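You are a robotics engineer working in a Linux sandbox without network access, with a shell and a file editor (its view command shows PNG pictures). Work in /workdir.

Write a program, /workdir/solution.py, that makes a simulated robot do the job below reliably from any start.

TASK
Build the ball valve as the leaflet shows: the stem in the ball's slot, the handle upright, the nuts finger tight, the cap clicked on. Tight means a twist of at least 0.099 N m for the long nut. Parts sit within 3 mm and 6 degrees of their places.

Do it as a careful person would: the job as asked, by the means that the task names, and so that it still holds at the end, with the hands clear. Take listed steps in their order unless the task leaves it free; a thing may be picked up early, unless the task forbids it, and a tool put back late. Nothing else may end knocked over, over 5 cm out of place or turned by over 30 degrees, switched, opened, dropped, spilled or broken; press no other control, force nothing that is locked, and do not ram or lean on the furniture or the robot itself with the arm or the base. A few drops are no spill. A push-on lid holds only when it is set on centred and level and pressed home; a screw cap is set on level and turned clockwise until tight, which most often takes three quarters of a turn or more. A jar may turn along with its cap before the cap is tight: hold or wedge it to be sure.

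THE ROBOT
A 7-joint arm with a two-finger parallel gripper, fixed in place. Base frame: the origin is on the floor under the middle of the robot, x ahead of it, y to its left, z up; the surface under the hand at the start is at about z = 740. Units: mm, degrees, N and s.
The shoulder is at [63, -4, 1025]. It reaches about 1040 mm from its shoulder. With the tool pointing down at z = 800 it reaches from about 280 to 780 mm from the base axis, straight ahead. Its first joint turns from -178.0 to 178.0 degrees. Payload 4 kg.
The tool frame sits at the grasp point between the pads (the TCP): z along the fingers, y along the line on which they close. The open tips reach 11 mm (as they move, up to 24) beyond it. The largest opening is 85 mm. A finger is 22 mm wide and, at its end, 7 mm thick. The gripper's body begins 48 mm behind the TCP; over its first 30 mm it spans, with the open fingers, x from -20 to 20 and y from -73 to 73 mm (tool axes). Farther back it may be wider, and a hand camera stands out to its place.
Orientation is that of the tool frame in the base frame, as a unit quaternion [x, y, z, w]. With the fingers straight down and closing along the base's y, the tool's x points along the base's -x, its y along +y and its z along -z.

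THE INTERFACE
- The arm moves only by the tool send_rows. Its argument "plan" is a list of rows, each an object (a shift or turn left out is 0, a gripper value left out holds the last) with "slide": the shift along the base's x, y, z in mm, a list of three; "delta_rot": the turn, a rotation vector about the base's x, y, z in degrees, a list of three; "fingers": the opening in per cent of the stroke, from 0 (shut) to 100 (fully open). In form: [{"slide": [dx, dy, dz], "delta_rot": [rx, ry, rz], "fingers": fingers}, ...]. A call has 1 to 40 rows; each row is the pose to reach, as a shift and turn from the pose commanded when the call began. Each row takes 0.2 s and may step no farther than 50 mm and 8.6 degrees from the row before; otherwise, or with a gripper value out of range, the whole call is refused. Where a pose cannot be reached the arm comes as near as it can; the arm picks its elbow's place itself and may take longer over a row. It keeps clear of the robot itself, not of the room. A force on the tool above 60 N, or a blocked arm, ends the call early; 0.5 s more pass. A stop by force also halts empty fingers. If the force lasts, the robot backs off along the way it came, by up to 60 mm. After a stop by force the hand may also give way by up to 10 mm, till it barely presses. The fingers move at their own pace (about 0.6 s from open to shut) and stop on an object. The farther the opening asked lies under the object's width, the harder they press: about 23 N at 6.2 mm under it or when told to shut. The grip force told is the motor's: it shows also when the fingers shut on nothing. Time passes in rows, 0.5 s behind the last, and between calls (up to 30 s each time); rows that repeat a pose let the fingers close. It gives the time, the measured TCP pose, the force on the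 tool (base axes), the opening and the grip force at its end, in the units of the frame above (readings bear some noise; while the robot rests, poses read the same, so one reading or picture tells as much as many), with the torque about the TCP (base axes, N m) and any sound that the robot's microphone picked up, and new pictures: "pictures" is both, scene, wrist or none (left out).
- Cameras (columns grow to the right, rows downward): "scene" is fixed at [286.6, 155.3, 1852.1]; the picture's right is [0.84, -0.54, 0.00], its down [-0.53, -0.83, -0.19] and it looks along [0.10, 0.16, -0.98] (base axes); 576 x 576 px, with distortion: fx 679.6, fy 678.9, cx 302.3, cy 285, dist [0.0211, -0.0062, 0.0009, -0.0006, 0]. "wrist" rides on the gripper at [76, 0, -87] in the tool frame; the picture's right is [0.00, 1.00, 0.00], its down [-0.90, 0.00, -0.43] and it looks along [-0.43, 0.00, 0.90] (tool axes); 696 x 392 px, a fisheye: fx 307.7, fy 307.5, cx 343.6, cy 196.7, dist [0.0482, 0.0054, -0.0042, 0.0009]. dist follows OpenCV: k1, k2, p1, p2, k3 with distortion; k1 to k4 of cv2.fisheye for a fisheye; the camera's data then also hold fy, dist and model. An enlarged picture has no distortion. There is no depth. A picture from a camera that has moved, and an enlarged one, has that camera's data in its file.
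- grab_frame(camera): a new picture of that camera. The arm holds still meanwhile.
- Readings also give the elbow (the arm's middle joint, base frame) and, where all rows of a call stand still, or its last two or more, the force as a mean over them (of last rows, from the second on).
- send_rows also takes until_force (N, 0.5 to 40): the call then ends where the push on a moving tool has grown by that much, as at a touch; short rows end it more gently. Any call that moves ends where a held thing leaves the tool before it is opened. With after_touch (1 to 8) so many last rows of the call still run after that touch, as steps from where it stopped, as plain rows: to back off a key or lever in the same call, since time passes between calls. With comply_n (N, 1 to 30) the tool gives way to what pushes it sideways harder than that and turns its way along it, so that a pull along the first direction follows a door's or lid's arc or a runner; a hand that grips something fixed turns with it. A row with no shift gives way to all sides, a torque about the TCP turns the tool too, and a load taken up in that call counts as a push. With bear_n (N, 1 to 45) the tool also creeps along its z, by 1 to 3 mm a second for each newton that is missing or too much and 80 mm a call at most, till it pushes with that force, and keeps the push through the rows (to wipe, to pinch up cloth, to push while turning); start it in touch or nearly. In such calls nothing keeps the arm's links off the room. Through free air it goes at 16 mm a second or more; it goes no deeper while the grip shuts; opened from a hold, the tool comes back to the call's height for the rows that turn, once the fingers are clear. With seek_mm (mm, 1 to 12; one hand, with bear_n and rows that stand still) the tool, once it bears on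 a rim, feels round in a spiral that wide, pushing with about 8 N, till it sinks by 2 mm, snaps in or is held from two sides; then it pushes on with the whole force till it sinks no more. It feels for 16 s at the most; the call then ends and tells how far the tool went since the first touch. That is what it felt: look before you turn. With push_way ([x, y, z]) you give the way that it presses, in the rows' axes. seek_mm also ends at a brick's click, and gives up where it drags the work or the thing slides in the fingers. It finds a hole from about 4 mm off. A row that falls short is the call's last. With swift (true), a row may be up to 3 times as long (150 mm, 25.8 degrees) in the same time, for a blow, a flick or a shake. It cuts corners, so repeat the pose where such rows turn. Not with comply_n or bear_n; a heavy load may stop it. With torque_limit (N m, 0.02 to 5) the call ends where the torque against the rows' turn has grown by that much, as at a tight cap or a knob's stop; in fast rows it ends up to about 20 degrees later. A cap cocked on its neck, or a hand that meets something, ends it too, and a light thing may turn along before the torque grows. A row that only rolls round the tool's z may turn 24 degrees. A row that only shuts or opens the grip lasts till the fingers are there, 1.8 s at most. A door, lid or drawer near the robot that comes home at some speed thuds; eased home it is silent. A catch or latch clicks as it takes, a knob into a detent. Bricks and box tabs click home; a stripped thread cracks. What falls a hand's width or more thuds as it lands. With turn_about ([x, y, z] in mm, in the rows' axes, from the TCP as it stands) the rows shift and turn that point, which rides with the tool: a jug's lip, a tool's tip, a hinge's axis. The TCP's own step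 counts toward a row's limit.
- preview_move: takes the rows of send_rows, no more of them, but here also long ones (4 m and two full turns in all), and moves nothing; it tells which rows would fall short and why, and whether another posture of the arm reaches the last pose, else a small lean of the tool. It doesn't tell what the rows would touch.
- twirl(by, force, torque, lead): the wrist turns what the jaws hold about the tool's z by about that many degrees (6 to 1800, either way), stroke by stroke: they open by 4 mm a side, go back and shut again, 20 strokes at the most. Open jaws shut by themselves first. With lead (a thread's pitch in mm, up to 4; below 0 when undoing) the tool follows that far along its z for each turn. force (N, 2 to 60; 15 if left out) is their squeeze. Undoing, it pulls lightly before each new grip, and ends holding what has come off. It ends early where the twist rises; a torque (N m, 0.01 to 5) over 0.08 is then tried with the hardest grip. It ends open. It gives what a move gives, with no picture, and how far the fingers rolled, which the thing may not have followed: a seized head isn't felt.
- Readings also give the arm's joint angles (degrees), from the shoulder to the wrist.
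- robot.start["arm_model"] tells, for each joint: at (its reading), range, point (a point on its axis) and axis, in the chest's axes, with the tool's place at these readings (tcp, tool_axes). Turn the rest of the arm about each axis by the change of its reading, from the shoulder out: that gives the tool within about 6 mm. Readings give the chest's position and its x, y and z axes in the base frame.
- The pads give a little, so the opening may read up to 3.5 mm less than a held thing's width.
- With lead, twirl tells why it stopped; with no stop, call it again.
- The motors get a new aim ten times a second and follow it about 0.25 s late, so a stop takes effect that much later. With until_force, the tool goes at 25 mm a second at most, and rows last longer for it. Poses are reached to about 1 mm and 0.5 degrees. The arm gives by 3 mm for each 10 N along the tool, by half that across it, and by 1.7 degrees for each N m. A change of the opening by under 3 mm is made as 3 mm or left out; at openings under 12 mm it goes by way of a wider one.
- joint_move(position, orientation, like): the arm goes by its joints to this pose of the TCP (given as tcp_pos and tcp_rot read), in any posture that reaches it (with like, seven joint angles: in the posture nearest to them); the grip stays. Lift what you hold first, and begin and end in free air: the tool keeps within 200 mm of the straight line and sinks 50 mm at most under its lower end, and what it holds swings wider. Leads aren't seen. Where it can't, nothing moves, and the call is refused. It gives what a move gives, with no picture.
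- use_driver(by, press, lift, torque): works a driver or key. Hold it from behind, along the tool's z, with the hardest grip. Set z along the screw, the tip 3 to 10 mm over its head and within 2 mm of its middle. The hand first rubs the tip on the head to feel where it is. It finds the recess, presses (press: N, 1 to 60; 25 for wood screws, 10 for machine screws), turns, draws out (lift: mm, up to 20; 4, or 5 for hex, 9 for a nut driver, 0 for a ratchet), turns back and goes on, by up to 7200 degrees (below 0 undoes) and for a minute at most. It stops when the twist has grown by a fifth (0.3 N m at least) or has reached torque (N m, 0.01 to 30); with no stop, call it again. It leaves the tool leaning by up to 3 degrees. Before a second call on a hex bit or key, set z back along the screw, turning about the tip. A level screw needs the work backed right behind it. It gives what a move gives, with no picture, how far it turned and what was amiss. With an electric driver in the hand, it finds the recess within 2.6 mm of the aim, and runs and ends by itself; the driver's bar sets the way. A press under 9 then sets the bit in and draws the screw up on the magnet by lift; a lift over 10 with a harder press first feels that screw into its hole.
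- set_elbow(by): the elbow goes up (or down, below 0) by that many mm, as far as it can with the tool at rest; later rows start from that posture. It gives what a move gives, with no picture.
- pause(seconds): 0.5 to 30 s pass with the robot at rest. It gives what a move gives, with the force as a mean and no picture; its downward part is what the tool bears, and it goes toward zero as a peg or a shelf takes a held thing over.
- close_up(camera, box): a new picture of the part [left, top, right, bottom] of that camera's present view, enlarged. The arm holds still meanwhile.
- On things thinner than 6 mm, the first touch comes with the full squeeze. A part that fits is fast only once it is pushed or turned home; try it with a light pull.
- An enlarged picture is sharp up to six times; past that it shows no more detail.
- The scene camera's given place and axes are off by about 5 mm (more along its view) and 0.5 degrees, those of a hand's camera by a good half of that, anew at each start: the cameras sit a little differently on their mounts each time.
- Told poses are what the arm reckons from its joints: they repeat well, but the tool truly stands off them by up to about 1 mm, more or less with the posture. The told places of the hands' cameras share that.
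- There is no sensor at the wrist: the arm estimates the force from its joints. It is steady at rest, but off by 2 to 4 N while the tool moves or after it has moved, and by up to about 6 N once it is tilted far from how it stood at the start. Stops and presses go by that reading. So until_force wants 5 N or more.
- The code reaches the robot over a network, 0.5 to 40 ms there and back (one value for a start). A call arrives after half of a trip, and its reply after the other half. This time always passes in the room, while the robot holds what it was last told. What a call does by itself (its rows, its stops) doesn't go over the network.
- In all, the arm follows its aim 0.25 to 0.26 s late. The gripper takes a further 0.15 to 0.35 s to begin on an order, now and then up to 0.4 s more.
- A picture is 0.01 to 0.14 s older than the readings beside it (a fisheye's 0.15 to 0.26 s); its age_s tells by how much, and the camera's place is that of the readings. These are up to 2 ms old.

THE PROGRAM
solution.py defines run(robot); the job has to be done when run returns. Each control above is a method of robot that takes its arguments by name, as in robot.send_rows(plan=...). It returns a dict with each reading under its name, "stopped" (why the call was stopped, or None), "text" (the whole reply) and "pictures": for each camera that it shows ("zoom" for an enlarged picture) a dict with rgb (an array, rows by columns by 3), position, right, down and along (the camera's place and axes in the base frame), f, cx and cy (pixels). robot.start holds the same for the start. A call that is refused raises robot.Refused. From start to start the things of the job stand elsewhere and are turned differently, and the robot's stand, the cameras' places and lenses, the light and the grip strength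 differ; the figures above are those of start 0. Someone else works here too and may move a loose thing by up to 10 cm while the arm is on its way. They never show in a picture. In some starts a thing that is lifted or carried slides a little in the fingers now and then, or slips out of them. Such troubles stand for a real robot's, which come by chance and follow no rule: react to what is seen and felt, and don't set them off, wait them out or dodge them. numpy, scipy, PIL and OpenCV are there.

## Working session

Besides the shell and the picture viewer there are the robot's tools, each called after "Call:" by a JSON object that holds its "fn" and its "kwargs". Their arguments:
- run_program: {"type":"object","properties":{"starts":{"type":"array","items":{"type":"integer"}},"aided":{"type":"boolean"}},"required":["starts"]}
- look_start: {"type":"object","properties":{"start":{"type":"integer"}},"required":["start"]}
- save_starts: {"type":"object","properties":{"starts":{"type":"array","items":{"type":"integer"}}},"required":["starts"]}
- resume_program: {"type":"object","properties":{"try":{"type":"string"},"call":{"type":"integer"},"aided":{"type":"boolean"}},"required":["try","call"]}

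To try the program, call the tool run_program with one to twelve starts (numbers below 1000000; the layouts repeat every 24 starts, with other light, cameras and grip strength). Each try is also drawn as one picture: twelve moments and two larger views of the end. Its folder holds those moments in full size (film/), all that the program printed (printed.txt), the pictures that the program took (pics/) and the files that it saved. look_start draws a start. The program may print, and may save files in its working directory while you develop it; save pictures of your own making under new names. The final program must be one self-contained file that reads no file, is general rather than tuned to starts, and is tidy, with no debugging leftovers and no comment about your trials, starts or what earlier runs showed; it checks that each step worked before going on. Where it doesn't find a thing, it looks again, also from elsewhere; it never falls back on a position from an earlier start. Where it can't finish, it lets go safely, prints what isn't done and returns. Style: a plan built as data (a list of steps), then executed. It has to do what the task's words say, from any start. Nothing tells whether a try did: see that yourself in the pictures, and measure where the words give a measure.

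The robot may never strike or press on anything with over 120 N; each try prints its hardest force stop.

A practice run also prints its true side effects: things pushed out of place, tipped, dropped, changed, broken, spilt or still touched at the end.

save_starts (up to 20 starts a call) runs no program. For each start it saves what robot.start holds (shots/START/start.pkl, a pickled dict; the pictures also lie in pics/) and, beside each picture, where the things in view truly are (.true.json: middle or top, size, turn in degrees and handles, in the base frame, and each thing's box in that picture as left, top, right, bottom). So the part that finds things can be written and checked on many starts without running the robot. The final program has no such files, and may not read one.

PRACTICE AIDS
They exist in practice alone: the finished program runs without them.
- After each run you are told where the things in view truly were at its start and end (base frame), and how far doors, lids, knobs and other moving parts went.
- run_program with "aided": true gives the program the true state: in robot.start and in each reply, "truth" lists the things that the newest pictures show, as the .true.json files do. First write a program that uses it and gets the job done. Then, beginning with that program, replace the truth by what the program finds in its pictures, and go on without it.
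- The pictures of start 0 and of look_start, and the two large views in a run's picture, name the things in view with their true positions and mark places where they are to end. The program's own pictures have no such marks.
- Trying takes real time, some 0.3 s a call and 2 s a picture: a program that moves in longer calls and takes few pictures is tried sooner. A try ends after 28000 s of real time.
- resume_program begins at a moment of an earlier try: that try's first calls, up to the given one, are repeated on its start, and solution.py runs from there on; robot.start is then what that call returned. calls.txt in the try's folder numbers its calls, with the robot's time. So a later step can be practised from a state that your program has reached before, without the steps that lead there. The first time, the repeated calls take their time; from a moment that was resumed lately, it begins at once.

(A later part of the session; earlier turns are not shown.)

```bash
cd /workdir/dev/src; cat a_geom.py b_models.py
```

```text
from collections import Counter, namedtuple
from functools import cached_property, lru_cache
from itertools import product
from typing import NamedTuple

import cv2
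import numpy as np
from scipy.optimize import least_squares
from scipy.spatial import cKDTree
from scipy.spatial.transform import Rotation

# ---------------------------------------------------------------- poses (4 x 4, mm, degrees)


def shift(x=0.0, y=0.0, z=0.0):
    T = np.eye(4)
    T[:3, 3] = x, y, z
    return T


def turn(x=0.0, y=0.0, z=0.0):
    """The pose that turns by this rotation vector."""
    T = np.eye(4)
    T[:3, :3] = cv2.Rodrigues(np.radians([float(x), y, z]))[0]
    return T


def inv(T):
    return np.linalg.inv(T)


def apply(T, points):
    return np.asarray(points, float) @ T[:3, :3].T + T[:3, 3]


def rotvec(T):
    return Rotation.from_matrix(T[:3, :3]).as_rotvec(degrees=True)


def placed(T, position):
    """The same orientation at another position."""
    T = T.copy()
    T[:3, 3] = position
    return T


def norm(v):
    return np.linalg.norm(v, axis=-1)


def unit(v):
    return v / (norm(v)[..., None] + 1e-12)


def wrap(angle, period=360.0):
    return (angle + period / 2) % period - period / 2


def heading(v):
    return np.degrees(np.arctan2(v[1], v[0]))


def angle_between(a, b):
    return np.degrees(np.arccos(np.clip(unit(np.asarray(a, float)) @ unit(np.asarray(b, float)), -1, 1)))


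def alike(A, B, mm, degrees):
    return norm((A - B)[:3, 3]) < mm and norm(rotvec(A @ inv(B))) < degrees


# ---------------------------------------------------------------- shapes


def outline(sides, half_x, half_y=None, corner=None):
    """A convex outline as its sides' directions and distances; a rounded rectangle with `corner`."""
    a = np.arange(sides) * 2 * np.pi / sides
    normals = np.stack([np.cos(a), np.sin(a)], 1)
    if half_y is None:
        return normals, np.full(sides, float(half_x))
    corner = corner or 0.0
    return normals, np.abs(normals) @ [half_x - corner, half_y - corner] + corner


ROUND = outline(36, 0)
SIGHT = np.r_[0.8, 1.5, 2.5, 4:70:3, 70:130:6, 130:500:20]     # where a line of sight is probed


class Solid:
    """An outline swept along z and grown by the profile's (z, offset) pairs; a hole takes stuff away."""

    def __init__(self, shape, profile, at=None, hole=False):
        self.normals, self.reach = shape
        self.profile = np.array(profile, float)
        self.at = np.eye(4) if at is None else at
        self.back = inv(self.at)
        self.hole = hole

    def contains(self, points, grow):
        p = apply(self.back, points)
        z, offset = self.profile.T
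        beyond, grow = (1, -grow) if self.hole else (grow, grow)
        inside = (p[:, 2] > z[0] - beyond) & (p[:, 2] < z[-1] + beyond)
        p = p[inside]
        out = np.hypot(p[:, 0], p[:, 1]) if self.normals is ROUND[0] else (self.normals @ p[:, :2].T - self.reach[:, None]).max(0)
        inside[inside] = out < np.interp(p[:, 2], z, offset) + grow
        return inside

    def edges(self, spacing):
        """Points on the facets' edges, each with its direction and the normals of its two faces."""
        n, after = self.normals, np.roll(self.normals, -1, 0)
        z, offset = self.profile.T
        corner = np.linalg.inv(np.stack([n, after], 1))
        reach = np.stack([self.reach, np.roll(self.reach, -1)], 1)
        xy = np.einsum('kab,ikb->ika', corner, reach + offset[:, None, None])
        v = np.dstack([xy, np.broadcast_to(z[:, None], xy.shape[:2])])
        side = np.dstack([np.diff(z)[:, None, None] * n, np.repeat(-np.diff(offset)[:, None], len(n), 1)])
        side = unit(side) * (-1 if self.hole else 1)
        cap = np.tile([0.0, 0.0, 1.0], (1, len(n), 1))
        faces = np.concatenate([-cap, side, cap])
        rings = np.roll(v, 1, 1), v, faces[:-1], faces[1:]
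        ribs = v[:-1], v[1:], side, np.roll(side, -1, 1)
        a, b, n1, n2 = (np.concatenate([r.reshape(-1, 3), m.reshape(-1, 3)]) for r, m in zip(rings, ribs))
        count = np.maximum(np.round(norm(b - a) / spacing), norm(b - a) > 0.2 * spacing).astype(int)
        k = np.repeat(np.arange(len(a)), count)
        share = (np.arange(len(k)) - np.repeat(np.cumsum(count) - count, count) + 0.5) / count[k]
        R = self.at[:3, :3].T
        return apply(self.at, a[k] + (b - a)[k] * share[:, None]), unit(b - a)[k] @ R, n1[k] @ R, n2[k] @ R


def slab(shape, z0, z1, grow=0.0, bevel=0.0, at=None, hole=False):
    """A straight solid whose two rims are bevelled."""
    rim = grow + (bevel if hole else -bevel)
    profile = [(z0, rim), (z0 + bevel, grow), (z1 - bevel, grow), (z1, rim)] if bevel else [(z0, grow), (z1, grow)]
    return Solid(shape, profile, at, hole)


def box(x0, x1, y0, y1, z0, z1, bevel=0.0, hole=False):
    return slab(outline(4, (x1 - x0) / 2, (y1 - y0) / 2), z0, z1, 0, bevel, shift((x0 + x1) / 2, (y0 + y1) / 2), hole)


class Model:
    """A thing's shape, with the edges that a camera may see of it."""

    def __init__(self, solids, spacing=1.0):
        self.solids = solids
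        parts = [s.edges(spacing) for s in solids]
        stuff = np.concatenate([p[0] for p, s in zip(parts, solids) if not s.hole])
        self.low, self.high = stuff.min(0) - 0.5, stuff.max(0) + 0.5
        keep = np.concatenate([~self.contains(p[0], -0.25) & self.contains(p[0], 0.25) for p in parts])
        self.points, self.tangents, self.n1, self.n2 = (np.concatenate(c)[keep] for c in zip(*parts))
        self.crease = (self.n1 * self.n2).sum(1) < 0.88
        self.middle = (self.low + self.high) / 2
        self.radius = norm(self.points - self.middle).max()

    @cached_property
    def core(self):
        """Points spread through the thing's stuff."""
        points = np.random.default_rng(0).uniform(self.low, self.high, (20000, 3))
        return points[self.contains(points, -0.3)][:1500]

    def contains(self, points, grow=0.0):
        near = ((points > self.low - grow) & (points < self.high + grow)).all(-1)
        points = points[near]
        inside = np.zeros(len(points), bool)
        for s in self.solids if len(points) else ():
            inside = inside & ~s.contains(points, grow) if s.hole else inside | s.contains(points, grow)
        near[near] = inside
        return near

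    def blocks(self, points, eye, grow):
        """Which of these points the thing hides from the eye; both are in the thing's frame."""
        sight = unit(eye - points)
        along = ((self.middle - points) * sight).sum(1)
        near = np.flatnonzero(norm(points - self.middle + sight * np.maximum(along, 0)[:, None]) < self.radius + 1)
        steps = SIGHT[SIGHT < min(along.max(initial=0) + self.radius, norm(eye - points).min(initial=1e3) - 15)]
        hidden = np.zeros(len(points), bool)
        if len(near):
            hidden[near] = self.contains(points[near, None] + sight[near, None] * steps[:, None], grow).any(1)
        return hidden

    def visible(self, T, eye, screens=()):
        """Indices and weights of the edge points that the eye sees."""
        own = apply(inv(T), eye)
        a, b = (((own - self.points) * n).sum(1) > 0 for n in (self.n1, self.n2))
        k = np.flatnonzero((a != b) | (a & b & self.crease))
        k = k[~self.blocks(self.points[k], own, -0.2)]
        k = k[~screened(apply(T, self.points[k]), eye, screens)]
        return k, np.where(a[k] != b[k], 1.0, 0.5)


def touching(model, T, other, pose, margin):
    """Whether two shapes come within the margin of each other."""
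    if norm(apply(T, model.middle) - apply(pose, other.middle)) > model.radius + other.radius + margin:
        return False
    relative = inv(pose) @ T
    return other.contains(apply(relative, model.points), margin).any() or model.contains(apply(inv(relative), other.points), margin).any()


def screened(points, eye, screens):
    """Which points lie behind one of the screens, each a model and its pose."""
    hidden = np.zeros(len(points), bool)
    for model, pose in screens:
        hidden[~hidden] = model.blocks(apply(inv(pose), points[~hidden]), apply(inv(pose), eye), 0.3)
    return hidden


# ---------------------------------------------------------------- the things (z along each part's axis)

STUDS = [(-29.0, 29.0), (29.0, 29.0), (-29.0, -29.0), (29.0, -29.0)]
FRONTWARD = turn(x=90)     # lays a part's z toward the front of the fixture, and its y upright
FIXTURE = Model([
    slab(outline(16, 76, 58, 6.4), 0, 9.6, 0, 0.6),
    slab(outline(16, 40, 40, 12), 28.9, 37.8, 0, 0.8),
    *[Solid(ROUND, [(37, 3.74), (92, 3.74), (92.2, 3.95), (108.7, 3.95), (111, 2.95)], shift(x, y)) for x, y in STUDS],
    *[slab(ROUND, 9, 10.5, 7.24, at=shift(x, y)) for x in (-65.1, 65.1) for y in (-47.1, 47.1)],
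    *[box(x - 18, x + 18, -16, 16, 9, 28.1) for x in (-34, 34)],
    Solid(ROUND, [(37, 24.6), (42.9, 24.6), (43.9, 23.6)]),
    Solid(ROUND, [(20, 12.33), (39.84, 12.33), (39.85, 21.25), (42.9, 21.25), (43.9, 22.25)], hole=True),
], 2.0)
SCREWS = Model([*[slab(ROUND, 9, 15, 5.8, at=shift(x, y)) for x in (-65.1, 65.1) for y in (-47.1, 47.1)],
                *[slab(ROUND, z0, z1, r, at=shift(z=19) @ turn(y=a)) for a in (90, -90) for z0, z1, r in ((52, 65, 4.2), (64.5, 70.3, 7.4))]], 2.0)
SEAL = Model([slab(ROUND, -1.35, 1.35, 29.45), slab(ROUND, -1.35, 1.35, 24.93, hole=True)], 2.0)
SEAT = Model([slab(ROUND, -5.45, 5.45, 20.9, 0.5),
              Solid(ROUND, [(-5.45, 12.35), (1.5, 12.35), (1.51, 13.5), (5.45, 17.9)], hole=True)], 1.5)
SEAT.crease &= abs(norm(SEAT.points[:, :2]) - 15.7) > 3     # the white cup's own edges hardly show
LATITUDES = np.linspace(-1, 1, 13) * np.arcsin(15.8 / 20.7)
BALL = Model([Solid(ROUND, 20.7 * np.stack([np.sin(LATITUDES), np.cos(LATITUDES)], 1)),
              slab(ROUND, -15.8, 15.8, 12.4, hole=True), box(-4, 4, -25, -16.6, -16, 16, hole=True)], 1.5)
BODY = Model([
    slab(ROUND, -21.8, 21.8, 29.8),
    *[slab(ROUND, 14, 23.8, 8.2, 0.5, shift(x, y)) for x, y in STUDS],
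    *[slab(outline(4, 5.6, 8.2), 14, 23.8, 0, 0.5, turn(z=45 + 90 * k) @ shift(35.4)) for k in range(4)],
    slab(ROUND, 20, 46, 12.45, 0.7, FRONTWARD),
    slab(ROUND, -21.8, 21.8, 24.9, 1, hole=True),
    slab(ROUND, 20, 46, 6.4, 0.8, FRONTWARD, hole=True),
    *[slab(ROUND, 14, 23.8, 4.55, 0.5, shift(x, y), hole=True) for x, y in STUDS],
], 1.5)
END = Model([
    slab(ROUND, -14.7, -8, 24.6), slab(outline(16, 40, 40, 12), -8.5, 0.4, 0, 0.8), slab(ROUND, -1, 14.7, 18.9, 0.8),
    slab(ROUND, -14.7, 14.7, 13.85, 0.6, hole=True),
    *[slab(ROUND, -8.5, 0.4, 4.4, 0.5, shift(x, y), hole=True) for x, y in STUDS],
], 1.5)
STEM = Model([
    Solid(outline(4, 3.4, 4.65), [(-28.1, -1.2), (-26.6, 0), (-22.3, 0)]),
    Solid(ROUND, [(-22.3, 5.3), (-21.6, 6.02), (11.2, 6.02)]),
    Solid(outline(4, 4.28), [(11.2, 0), (18.35, 0), (19.65, -1)]),
    Solid(ROUND, [(19.65, 2.9), (27.3, 2.9), (28.1, 2.1)]),
], 0.7)
RING = Model([slab(ROUND, -5.07, 5.07, 11, 0.5), slab(ROUND, -5.07, 5.07, 6.37, 0.8, hole=True)], 0.8)
HANDLE = Model([slab(outline(8, 9.2, 34.65, 1.5), -4.1, 4.1, 0, 0.8), slab(outline(4, 4.54), -4.1, 4.1, 0, 1, hole=True)])
CAP = Model([Solid(outline(6, 8), [(-7.45, -0.6), (-6.85, 0), (1.15, 0), (1.85, -0.7), (2.55, 0), (6.65, 0), (7.45, -0.8)], turn(z=30)),
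             Solid(ROUND, [(-7.45, 4.05), (-6.65, 3.25), (1.5, 3.25)], hole=True)], 0.7)
WASHER = Model([slab(ROUND, -1, 1, 8.85), slab(ROUND, -1, 1, 4.35, 0.3, hole=True)], 0.7)
NUT = Model([slab(outline(6, 6.5), -12, 12, 0, 0.7, turn(z=30)), slab(ROUND, -12, 12, 4.4, 0.9, hole=True)], 0.7)
WASHER_RIBS = (160, 210, 260, 310)
TRAYS = [Model([slab(outline(16, a, b, 5), 0, 6, at=shift(x, y)), *[box(u - c, u + c, v - d, v + d, 5, top) for u, v, c, d, top in ribs]], 3.0)
         for x, y, a, b, ribs in [      # in the fixture's frame: middle, half sizes, and the same with the top for each rib
             (-215, 60, 77.5, 37.5, [(u, 60, 2.8, 34, 14) for u in (-269, -241, -189, -161)]),
             (235, 40, 105, 52, [(u, 64.5, 4, 18.5, 14) for u in WASHER_RIBS]),
             (235, -100, 105, 42, [(148.5, -100, 1.5, 14, 9), (165.5, -100, 1.5, 14, 9), (198.3, -100, 1.5, 8, 9),
                                   (219.7, -100, 1.5, 8, 9), (261, -100, 13, 8.7, 29)])]]
LEAFLET = Model([slab((unit(np.array([(265.0, 53.0), (-265.0, 140.0), (0.0, -1.0)])), np.array([189.3, 0.0, 0.0])),
                      -210, 210, at=turn(z=90) @ turn(x=90))], 10.0)      # from the middle of its foot


# A way to pinch a part: along the x of `frame`, where it is `width` wide, with the fingertips `sink` under that frame.
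# The fingers aim deeper by `dip`, so that they bear on the ground; a `shaky` hold is only good for a short way.
Hold = namedtuple('Hold', 'frame width sink cost dip shaky', defaults=[0.0, 0.7, False])


def lying(tip, side):
    """The turn that lays a part over by `tip` degrees, with its side at this heading on top."""
    return turn(y=-tip) @ turn(z=-side)


class Kind:
    """A sort of part. `lies` are the ways it may rest, the first `usual` of them as it is laid out; `fold` turns about its
    axis look alike, and so do its ends if it is `two_way`; `mixups` are poses that a first look may not tell from the
    true one; `least` is the merit that a close look must reach; a `thin` part jumps out of a hard grip; let go within
    `rights` degrees of level, it settles by itself."""

    def __init__(self, name, model, paint, lies, holds=(), fold=1, two_way=False, usual=1, mixups=(), least=0.4, thin=False, rights=7):
        self.name, self.model, self.paint, self.holds = name, model, paint, holds
        self.fold, self.mixups, self.least, self.thin, self.rights = fold, mixups, least, thin, rights
        self.twins = [turn(z=360 * k / fold) @ turn(y=flip) for flip in (0, 180)[:1 + two_way] for k in range(fold)]
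        self.looks = [S @ turn(z=a) for S in self.twins for a in range(0, 360, 10)] if model is BALL else self.twins
        self.rests = [self.grounded(R) for R in lies]
        self.usual = self.rests[:usual]

    def grounded(self, R):
        return shift(z=-apply(R, self.model.points)[:, 2].min()) @ R

    @cached_property
    def tumbles(self):
        """All ways in which it may come to lie or lean after a fall."""
        found = list(self.rests)
        highest = max(rest[2, 3] for rest in found) + 21
        for R in (self.grounded(lying(tip, side)) for tip in np.arange(0, 181, 22.5) for side in range(0, 360, 10)):
            if R[2, 3] < highest and max((R @ S)[2, :3] @ other[2, :3] for other in found for S in self.looks) < np.cos(np.radians(20)):
                found.append(R)
        return found

    def yaws(self, rest):
        """The headings that tell apart the ways to lie in this rest."""
        alike = [rotvec(rest @ S @ inv(rest)) for S in self.looks]
        return np.arange(0, min([360] + [abs(r[2]) for r in alike if norm(r[:2]) < 1 < abs(r[2])]) - 1, 10)

    def nearest(self, T, goal):
        """Of the poses that look like T, the one that is turned least from the goal."""
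        return max((T @ S for S in self.twins), key=lambda U: (U[:3, :3] * goal[:3, :3]).sum())

    def upward(self, T, rest):
        """Where the side of a part at T points that is on top in this rest."""
        return max(((T @ S)[:3, :3] @ rest[2, :3] for S in self.twins), key=lambda axis: axis[2])


UPRIGHT, UPTURNED = np.eye(4), turn(x=180)
ANY = 36
BASE = Kind('fixture', FIXTURE, 'blue', [UPRIGHT], fold=2)
KINDS = {kind.name: kind for kind in [      # in the order of the search: what is found hides what only looks like a later kind
    Kind('body', BODY, 'steel', [UPRIGHT, UPTURNED, *[lying(78.3, side) for side in (0, 180, 270)]],
         [Hold(shift(), 59.6, 2), Hold(shift(z=14), 59.6, 6, 2), Hold(shift(0, -8.1, 8) @ turn(z=90), 75.8, 6, 3),
          Hold(shift(0, -8.1) @ turn(z=90), 75.8, 6, 3), *[Hold(shift(z=-8) @ turn(z=a), 59.6, 4, 3) for a in range(-45, 46, 15)]],
         mixups=[turn(z=a) for a in (90, 180, 270)], least=0.35, rights=35),
    Kind('end', END, 'steel', [UPRIGHT, UPTURNED, FRONTWARD],
         [Hold(shift(z=7.5) @ turn(z=a), 37.8, 5.2, a / 30) for a in (0, 15, 75)] + [Hold(shift(z=-4), 80, 8, 4)], 4, rights=55),
    Kind('seat', SEAT, 'steel', [UPRIGHT, UPTURNED, FRONTWARD], [Hold(shift(), 41.8, 0), Hold(shift(), 41.8, 5, 3)], ANY,
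         usual=2, mixups=[UPTURNED], rights=55),
    Kind('seal', SEAL, 'teal', [UPRIGHT], [Hold(shift(25.9), 7, 1.35, 0, 3)], ANY, True, thin=True, rights=40),
    Kind('ball', BALL, 'steel', [UPRIGHT], [Hold(turn(z=a), 41.4, 6, abs(a) / 30) for a in range(-75, 91, 15)],
         two_way=True, least=0.17, rights=22),
    Kind('stem', STEM, 'steel', [FRONTWARD], [Hold(shift(z=15) @ turn(z=a), 12, 2.5, 0, 2) for a in range(-80, 91, 10)]
         + [Hold(turn(y=90), 56.2, 4, 2)], 2, mixups=[turn(z=a) for a in range(30, 180, 30)]),
    Kind('handle', HANDLE, 'red', [FRONTWARD, UPRIGHT, turn(y=90)],
         [Hold(shift(z=7.5), 18.4, 3.7), Hold(shift(), 18.4, 3.7, 1), Hold(turn(z=90), 69.3, 6, 2)], 2, True),
    Kind('ring', RING, 'brass', [FRONTWARD, UPRIGHT], [Hold(shift(z=7), 22, 7.5), Hold(shift(), 22, 4.6, 1)], ANY, True),
    Kind('washer', WASHER, 'steel', [UPRIGHT],
         [Hold(shift(y=y), 17.4, sink, y / 4 + 3 - sink / 2) for y in (0, 4) for sink in (5, 3.5)]
         + [Hold(shift(y=y), 17.4, 1.1, y / 4, 3.5, True) for y in (0, 4, 7)], ANY, True, thin=True),
    Kind('nut', NUT, 'steel', [FRONTWARD, UPRIGHT],
         [Hold(turn(z=90), 13, -2), Hold(shift(z=5), 15, 5.5, 1), Hold(turn(y=90), 24, 4, 3), Hold(turn(y=90), 24, -2.2, 5),
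          Hold(shift(7) @ turn(y=90), 24, 4, 4)], 6, True),
    Kind('cap', CAP, 'black', [FRONTWARD, UPRIGHT, UPTURNED],
         [Hold(shift(z=5), 18.5, 6), Hold(turn(z=90), 16, 5, 1), Hold(turn(y=90), 14.9, 5, 3)], 6, mixups=[UPTURNED], least=0.3),
]}
```

```bash
cd /workdir/dev/src; cat d_arm.py e_world.py
```

```text
# ---------------------------------------------------------------- the arm

STROKE = 85.0
UP = np.array([0.0, 0.0, 1.0])


def hand(yaw, tilt=0.0, position=(0, 0, 0)):
    """The tool pointing down, its camera looking along `yaw`, its fingers leaning that way by `tilt`."""
    return shift(*position) @ turn(z=yaw) @ turn(y=180 - tilt)


def lean(T):
    """The rotation vector that tips the tool from straight down to where it points."""
    return unit(np.cross(-UP, T[:3, 2])) * angle_between(-UP, T[:3, 2])


def tilt_for(up):
    """The hand's tilt at which this direction of the tool frame points up."""
    return round(np.degrees(np.arctan2(-up[0], -up[2])), 1)


def hand_yaw(T):
    return heading((turn(*-lean(T)) @ T)[:3, 1]) - 90


def fingertip(opening):
    """How far the fingertips reach beyond the TCP."""
    return np.sqrt(57.5 ** 2 - (opening / 2 - 5.6) ** 2) - 33.0


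def pinching(point, yaw, tilt, sink, width):
    """The tool pose whose pads close on the point, with their lowest corner `sink` under it."""
    T, slope = hand(yaw, tilt), np.radians(abs(tilt))
    inward = np.clip(0.6 * sink / max(np.tan(slope), 1e-6), 4, 11)
    under = point - UP * (sink - inward * np.sin(slope))
    return placed(T, under - apply(T, [np.sign(tilt) * (11 - inward), 0, fingertip(width)]))


def between_pads(points, width):
    """Whether the pads, this far apart, bear on some of these points of the tool frame."""
    return ((abs(points[:, 0]) < 10) & (abs(points[:, 1]) > width / 2 - 1.5) & (points[:, 2] < fingertip(width) - 1.5)).any()


@lru_cache(None)
def gripper(opening):
    """The hand's shape in the tool frame."""
    t, h = fingertip(opening), opening / 2
    finger = [(11, h, h + 7.5, t - 38, t), (8, h, h + 12, t - 38, t - 14), (14, h + 1, h + 30, t - 56, t - 35),
              (20, min(h + 1, max(0.6 * h, 9)), h + 14, -50, t - 39)]
    return Model([*[box(-x, x, *sorted((side * a, side * b)), z0, z1) for x, a, b, z0, z1 in finger for side in (-1, 1)],
                  box(-20, 20, -h - 14, h + 14, -98, -48), box(-14, 14, -0.45 * h - 56, 0.45 * h + 56, -102, -48),
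                  box(-44, 44, -44, 44, -260, -97), box(-62, -36, -16, 16, -120, -76), box(40, 85, -46, 46, -160, -118),
                  slab(outline(4, 16), -32, 0, at=shift(76, 0, -87) @ turn(y=-25.5))], 4.0)


class Arm:
    """Moves the tool and takes the hand camera's pictures. `aim` is the pose last commanded."""

    def __init__(self, robot):
        self.robot = robot
        self.state = robot.start
        self.aim = self.pose
        self.mount, self.heard = np.eye(4), ''
        self.wide = robot.start['pictures']['wrist']
        self.camera = inv(self.pose) @ View(self.wide).told
        model = robot.start['arm_model']
        joints = robot.start['chest position'] + np.array([*model['point'], model['tcp']]) @ np.array(robot.start['chest axes'])
        self.shoulder = np.r_[joints[0, :2], joints[1, 2]]
        self.upper, self.fore, self.hand = norm(np.diff(joints[1::2], axis=0))

    @property
    def pose(self):
        T = shift(*self.state['tcp_pos'])
        T[:3, :3] = Rotation.from_quat(self.state['tcp_rot']).as_matrix()
        return T

    @property
    def opening(self):
        return self.state['opening']

    @property
    def force(self):
        return np.array(self.state['wrist_force'])

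    @property
    def shape(self):
        return gripper(int(np.clip(round(self.opening), 0, STROKE))), self.pose

    def wrist(self, T):
        """The wrist's middle, from the shoulder."""
        return T[:3, 3] - self.hand * T[:3, 2] - self.shoulder

    def elbow(self, T):
        """The highest place of the elbow, from the shoulder."""
        wrist = self.wrist(T)
        way, along = unit(wrist), (self.upper ** 2 - self.fore ** 2 + wrist @ wrist) / (2 * norm(wrist))
        return way * along + unit(UP - way * way[2]) * np.sqrt(max(self.upper ** 2 - along ** 2, 0))

    def within(self, T):
        """The pose, moved toward the robot or away from it as far as its reach demands."""
        wrist = self.wrist(T)
        out = np.clip(norm(wrist[:2]), 215, np.sqrt((self.upper + self.fore - 14) ** 2 - wrist[2] ** 2))
        return shift(*unit(wrist[:2]) * out - wrist[:2]) @ T

    def bend(self, T):
        """The wrist's bend in degrees; below 0 where it is bent the unusual way."""
        forearm, axis = unit(self.wrist(T) - self.elbow(T)), T[:3, 2]
        usual = np.cross(forearm, axis) @ unit(np.cross(UP, self.wrist(T)))
        return angle_between(forearm, axis) if forearm @ axis < 0 < usual else np.degrees(np.arcsin(usual))

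    def reaches(self, T):
        return norm((self.within(T) - T)[:3, 3]) < 0.01 and 12 < self.bend(T) < 108

    def roll(self, T):
        """About the last joint's angle that this pose takes."""
        return wrap(180 + hand_yaw(T) - heading(self.wrist(T)))

    def swing(self, T):
        """The turn of the hand that leads to T without winding the last joint past its end."""
        now, joint = self.aim, self.state['joint angles'][6]
        wound = joint + wrap(self.roll(now) - joint)
        goal = min(self.roll(T) + np.array([-360, 0, 360]), key=lambda a: abs(a - wound) + 16 * max(abs(a) - 175, 0))
        return goal - wound + wrap(heading(self.wrist(T)) - heading(self.wrist(now)))

    def effort(self, T):
        """How awkward the pose is for the arm; about 1 is worth avoiding."""
        sideways = abs(T[:3, 2] @ unit(np.cross(UP, self.wrist(T))))
        return max(abs(self.roll(T)) - 140, 0) / 40 + abs(self.swing(T)) / 300 + 1.5 * sideways + max(28 - self.bend(T), 0) / 4

    @staticmethod
    def between(A, B, step=42.0, swing=None):
        """Poses from A to B, a row apart."""
        yaw, tipped, tipping, way = hand_yaw(A), lean(A), lean(B) - lean(A), B[:3, 3] - A[:3, 3]
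        swing = wrap(hand_yaw(B) - yaw) if swing is None else swing + wrap(hand_yaw(B) - yaw - swing)
        n = int(max(1, np.ceil(norm(way) / step), np.ceil((abs(swing) + norm(tipping)) / 8)))
        return [placed(turn(*tipped + tipping * s) @ hand(yaw + swing * s), A[:3, 3] + way * s) for s in np.arange(1, n + 1) / n]

    def note(self, reply):
        self.state = reply
        self.heard += reply['text'].partition('heard:')[2].partition('\n')[0]

    def follow(self, poses, opening=None, **options):
        """Go through these poses. Returns why the arm stopped short, or None."""
        fingers = {} if opening is None else {'fingers': float(np.clip(opening / STROKE * 100, 0, 100))}
        while poses:
            turned = np.cumsum([norm(rotvec(b @ inv(a))) for a, b in zip([self.aim] + poses, poses)])
            n = min(40, int((turned < 170).sum()))
            plan = [{'slide': (T - self.aim)[:3, 3].tolist(), 'delta_rot': rotvec(T @ inv(self.aim)).tolist(), **fingers} for T in poses[:n]]
            self.note(self.robot.send_rows(plan=plan, **options))
            if self.state['stopped'] or 'out of reach' in self.state['text']:
                self.aim = self.pose
                return self.state['stopped'] or 'out of reach'
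            self.aim, poses = poses[n - 1], poses[n:]
        return None

    def go(self, T, opening=None, step=42.0, **options):
        return self.follow(self.between(self.aim, T, step), opening, **options)

    def move(self, way, opening=None, step=42.0, **options):
        return self.go(shift(*way) @ self.aim, opening, step, **options)

    def grip(self, opening):
        self.follow([self.aim], opening)

    def pinch(self, width, thin):
        """Close on a part: first just up to it, so that the fingers do not strike it."""
        self.grip(width - 0.4)
        self.grip(min(width - 3.7, self.opening - 3.2) if thin else 0)

    def nip(self, width):
        """Close on a flat part until it is just felt; a harder grip with the pads' very ends squeezes it out."""
        for under in (0.7, 1.2, 1.7):
            self.follow([self.aim] * 3, width - under)
            if self.state['grip_force'] > 1.2:
                break
            self.grip(width + 5)

    def holds(self, hold):
        return abs(self.opening - hold.width + 0.5) < 3.5 and self.state['grip_force'] > 0.4

    def unwind(self):
        """Rise, and go by the joints to the arm's plain posture."""
        self.go(self.within(placed(self.pose, np.r_[self.pose[:2, 3], self.shoulder[2] + 60])))
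        bearing = heading(self.pose[:3, 3] - self.shoulder)
        T = hand(bearing + 180, 0, self.shoulder + apply(turn(z=bearing), [420, 0, 80]))
        self.state = self.robot.joint_move(position=T[:3, 3].tolist(), orientation=Rotation.from_matrix(T[:3, :3]).as_quat().tolist(),
                                           like=[float(bearing), 20, 0, 75, 0, 85, 0])
        self.aim = self.pose

    def touch(self, T, force, step):
        """Go toward T until something is met; a first stop may be the force reading's drift. Returns how far short it is."""
        if self.go(T, step=step, until_force=force) and norm((self.pose - T)[:3, 3]) > 4:
            self.go(T, step=2, until_force=force)
        return norm((self.pose - T)[:3, 3])

    def bear(self, way, force, most=45):
        """From a touch, push along `way` with this force, aiming at `most` so far."""
        for _ in range(8):
            missing = force + self.force @ way
            step = min(missing / 2.6, 6, most)
            if missing < 3 or step < 0.5 or self.move(way * step, step=2):
                break
            most -= step

    def push(self, way, force):
        """Bear on something; then ease off, staying where the push has led."""
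        self.bear(way, force)
        self.move(way * min((self.pose - self.aim)[:3, 3] @ way, 0), step=5)

    def twirl(self, degrees, torque, lead):
        self.state = self.robot.twirl(by=degrees, force=15, torque=torque, lead=lead)
        self.aim = self.pose

    def rest_elbow(self):
        """In free air: bring the elbow back up, and the aim back to where the tool is."""
        low = self.shoulder[2] + self.elbow(self.pose)[2] - self.state['elbow'][2]
        if low > 15 and abs(self.roll(self.pose)) < 160:
            self.state = self.robot.set_elbow(by=float(low + 10))
        if norm((self.aim - self.pose)[:3, 3]) > 1.2 or norm(rotvec(self.aim @ inv(self.pose))) > 0.6:
            self.aim = self.pose

    def look(self, point, half):
        """An enlarged picture of what lies within `half` mm of the point, once the arm has come to rest."""
        self.note(self.robot.pause(seconds=0.6))
        lens, pose = View(self.wide), self.pose @ self.camera
        u, v = lens.project(point, pose @ self.mount)
        height, width = lens.rgb.shape[:2]
        size = np.clip(half / norm(point - pose[:3, 3]) * self.wide['f'], width / 12, height / 2 - 1)
        u, v = np.clip(u, size, width - size), np.clip(v, size, height - size)
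        reply = self.robot.close_up(camera='wrist', box=[float(c) for c in (u - size, v - size, u + size, v + size)])
        return View(reply['pictures']['zoom'], self.mount, [self.shape])

    def viewing(self, point, distance, yaw, tilt):
        """The tool pose that has the point on the camera's axis."""
        T = hand(yaw, tilt)
        return placed(T, point - apply(T @ self.camera, [0, 0, distance]))


# ---------------------------------------------------------------- what lies where

WORKTOP = (-560, 560, -252, 360)     # the part of the table, in the fixture's frame, where parts are sought and put
LEVELS = (0.0, 6.0, 9.6, 14.0)       # the table, a tray's floor, the fixture's plate, a tray's ribs
DECKS = {'body': 85.5, 'end': 96.7}  # the valve's top, once this part is on


class Thing:
    def __init__(self, kind, pose):
        self.kind, self.pose = kind, pose

    @property
    def place(self):
        return self.pose[:3, 3]

    @property
    def shape(self):
        return self.kind.model, self.pose


class Bench:
    """What is known of the table: the fixture with what is built on it, the furniture and the loose parts."""

    def __init__(self, fixture):
        self.fixture, self.leaflet = fixture, fixture @ shift(0, 130)
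        self.loose, self.built = [], []
        self.misses = []        # where a part could not be taken or put down, with the hand's orientation; and the hold

    def screens(self, but=None):
        """The shapes that may hide a part, each with its pose."""
        return [(FIXTURE, self.fixture), (SCREWS, self.fixture), (LEAFLET, self.leaflet),
                *[thing.shape for thing in self.built + self.loose if thing is not but]]

    def trouble(self, place):
        return sum(norm(T[:3, 3] - place) < 20 for T, _ in self.misses)

    def clear(self, model, T, margin, but=None):
        """Whether a shape keeps this far from the sides of everything, and does not sink into any top."""
        if apply(inv(self.fixture) @ T, model.points)[:, 2].min() < -0.4:
            return False
        shapes, T = self.screens(but) + [(tray, self.fixture) for tray in TRAYS], shift(z=margin + 0.5) @ T
        return not any(touching(model, T, other, pose, margin) for other, pose in shapes)

    @property
    def deck(self):
        """The middle of the valve's top, as far as it is built."""
        return apply(self.fixture, [0, 0, max([40] + [DECKS.get(thing.kind.name, 0) for thing in self.built])])

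    def ground(self, point):
        """The point on the table, a tray's floor, the fixture's plate or the valve's top under this one."""
        x, y, z = apply(inv(self.fixture), point)
        if max(abs(x), abs(y)) < 42 and z > 36:
            return np.r_[point[:2], self.deck[2]]
        floors = [(FIXTURE, 9.6)] + [(tray, 6.0) for tray in TRAYS]
        return apply(self.fixture, [x, y, max([0] + [z for model, z in floors if model.contains(np.array([[x, y, 3.0]]))[0]])])

    def vacant(self, kind, T, but=None):
        """Whether a loose part could be there for all that is known."""
        x, y, z = apply(inv(self.fixture), T[:3, 3])
        points, aloft = apply(T, kind.model.core[:300]), z > 36 and np.hypot(x, y) > 3
        return (WORKTOP[0] < x < WORKTOP[1] and WORKTOP[2] < y < WORKTOP[3] and (abs(x) > 55 or abs(y) > 20 or aloft)
                and all(model.contains(apply(inv(pose), points)).mean() < 0.06 + 0.2 * aloft for model, pose in self.screens(but)))

    def spot(self, kind, areas, rests, count=1, but=None):
        """Matches for a kind, as (merit, pose); each area is a view, a middle and a half width."""
        found = [(score, T, view, middle) for view, middle, half in areas for score, T in search(kind, view, middle, half, rests)]
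        tried, tip = [], 10 if len(rests) > len(kind.rests) else 1
        for _, T, view, middle in sorted(found, key=lambda f: -f[0]):
            sight = view.eye - T[:3, 3]
            T = shift(*sight * (self.ground(np.r_[T[:2, 3], middle[2]])[2] - middle[2]) / sight[2]) @ T
            screens = self.screens(but)
            fresh = sum(norm(T[:3, 3] - U[:3, 3]) < 10 for _, U in tried) < 2 * len(rests)
            if fresh and self.vacant(kind, T, but) and view.coat(kind, T, screens)[0] > 0.4:
                T, agree = fit(kind.model, T, [view], (3, 3, 2, tip, tip, 8), (4, 2.5, 1.5, 0.9), screens)
                tried.append((merit(kind, T, [view], agree, screens), T))
                if len(tried) >= 2 * count * len(rests) + 2 * len(areas):
                    break
        return tried

    def measure(self, thing, views):
        """Fit a loose part to views from above and from the side: flat or leaning, either way round. Returns the merit."""
        kind, T, screens = thing.kind, thing.pose, self.screens(thing)
        sight = views[0].eye - thing.place
        starts = [shift(*sight * rise / sight[2]) @ T for rise in (0, 4, 8)]
        if kind.model.radius < 15:
            starts += [placed(turn(*tip) @ T, starts[1][:3, 3]) for tip in ((24, 0), (-24, 0), (0, 24), (0, -24))]
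        starts += [T @ other for other in kind.mixups]
        tried = [fit(kind.model, U, views, (3, 3, 3, 8, 8, 8), (3, 1.6, 0.9, 0.5), screens) for U in starts]
        T, agree = max(tried, key=lambda f: f[1])
        thing.pose = T
        for rest in kind.rests:
            axis = kind.upward(T, rest)
            height = apply(inv(self.fixture), T[:3, 3])[2] - rest[2, 3]
            level = min(LEVELS, key=lambda z: abs(z - height))
            if angle_between(axis, UP) < 5:
                U = placed(turn(*unit(np.cross(axis, UP)) * angle_between(axis, UP)) @ T, T[:3, 3])
                U = shift(z=level - height) @ U if height < 0 or abs(level - height) < 1.3 else U
                thing.pose, agree = fit(kind.model, U, views, (1, 1, 0.01, 0.01, 0.01, 3), (0.9, 0.5), screens)
        return merit(kind, thing.pose, views, agree, screens)

    def free_spots(self, near, shoulder):
        """Places on the bare table for a part to be put on, the handiest first."""
        grid = apply(self.fixture, [(x, y, 0) for x in range(-425, 426, 25) for y in range(-200, 126, 25)])
        shapes = self.screens() + [(tray, self.fixture) for tray in TRAYS]
        clutter = np.concatenate([apply(pose, model.points[::7]) for model, pose in shapes])
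        room = cKDTree(clutter[:, :2]).query(grid[:, :2])[0]
        out = norm((grid - shoulder)[:, :2])
        cost = np.maximum(70 - room, 0) / 10 + np.maximum(abs(out - 500) - 90, 0) / 30 + (norm(grid - near) + norm(grid - self.fixture[:3, 3])) / 300
        return [grid[k] for k in np.argsort(cost) if room[k] > 25 and not self.trouble(grid[k])
                and abs(self.ground(grid[k])[2] - grid[k, 2]) < 1][:24:4]

    def perches(self, washer):
        """Places on the ribs of the washers' tray, the handiest first."""
        def cost(spot):
            room = min([norm(spot - thing.place) for thing in self.loose if thing is not washer] + [45])
            return norm(spot - washer.place) - 12 * room

        return sorted(apply(self.fixture, [(x, y, LEVELS[-1]) for x in WASHER_RIBS for y in (55, 65, 75)]), key=cost)
```

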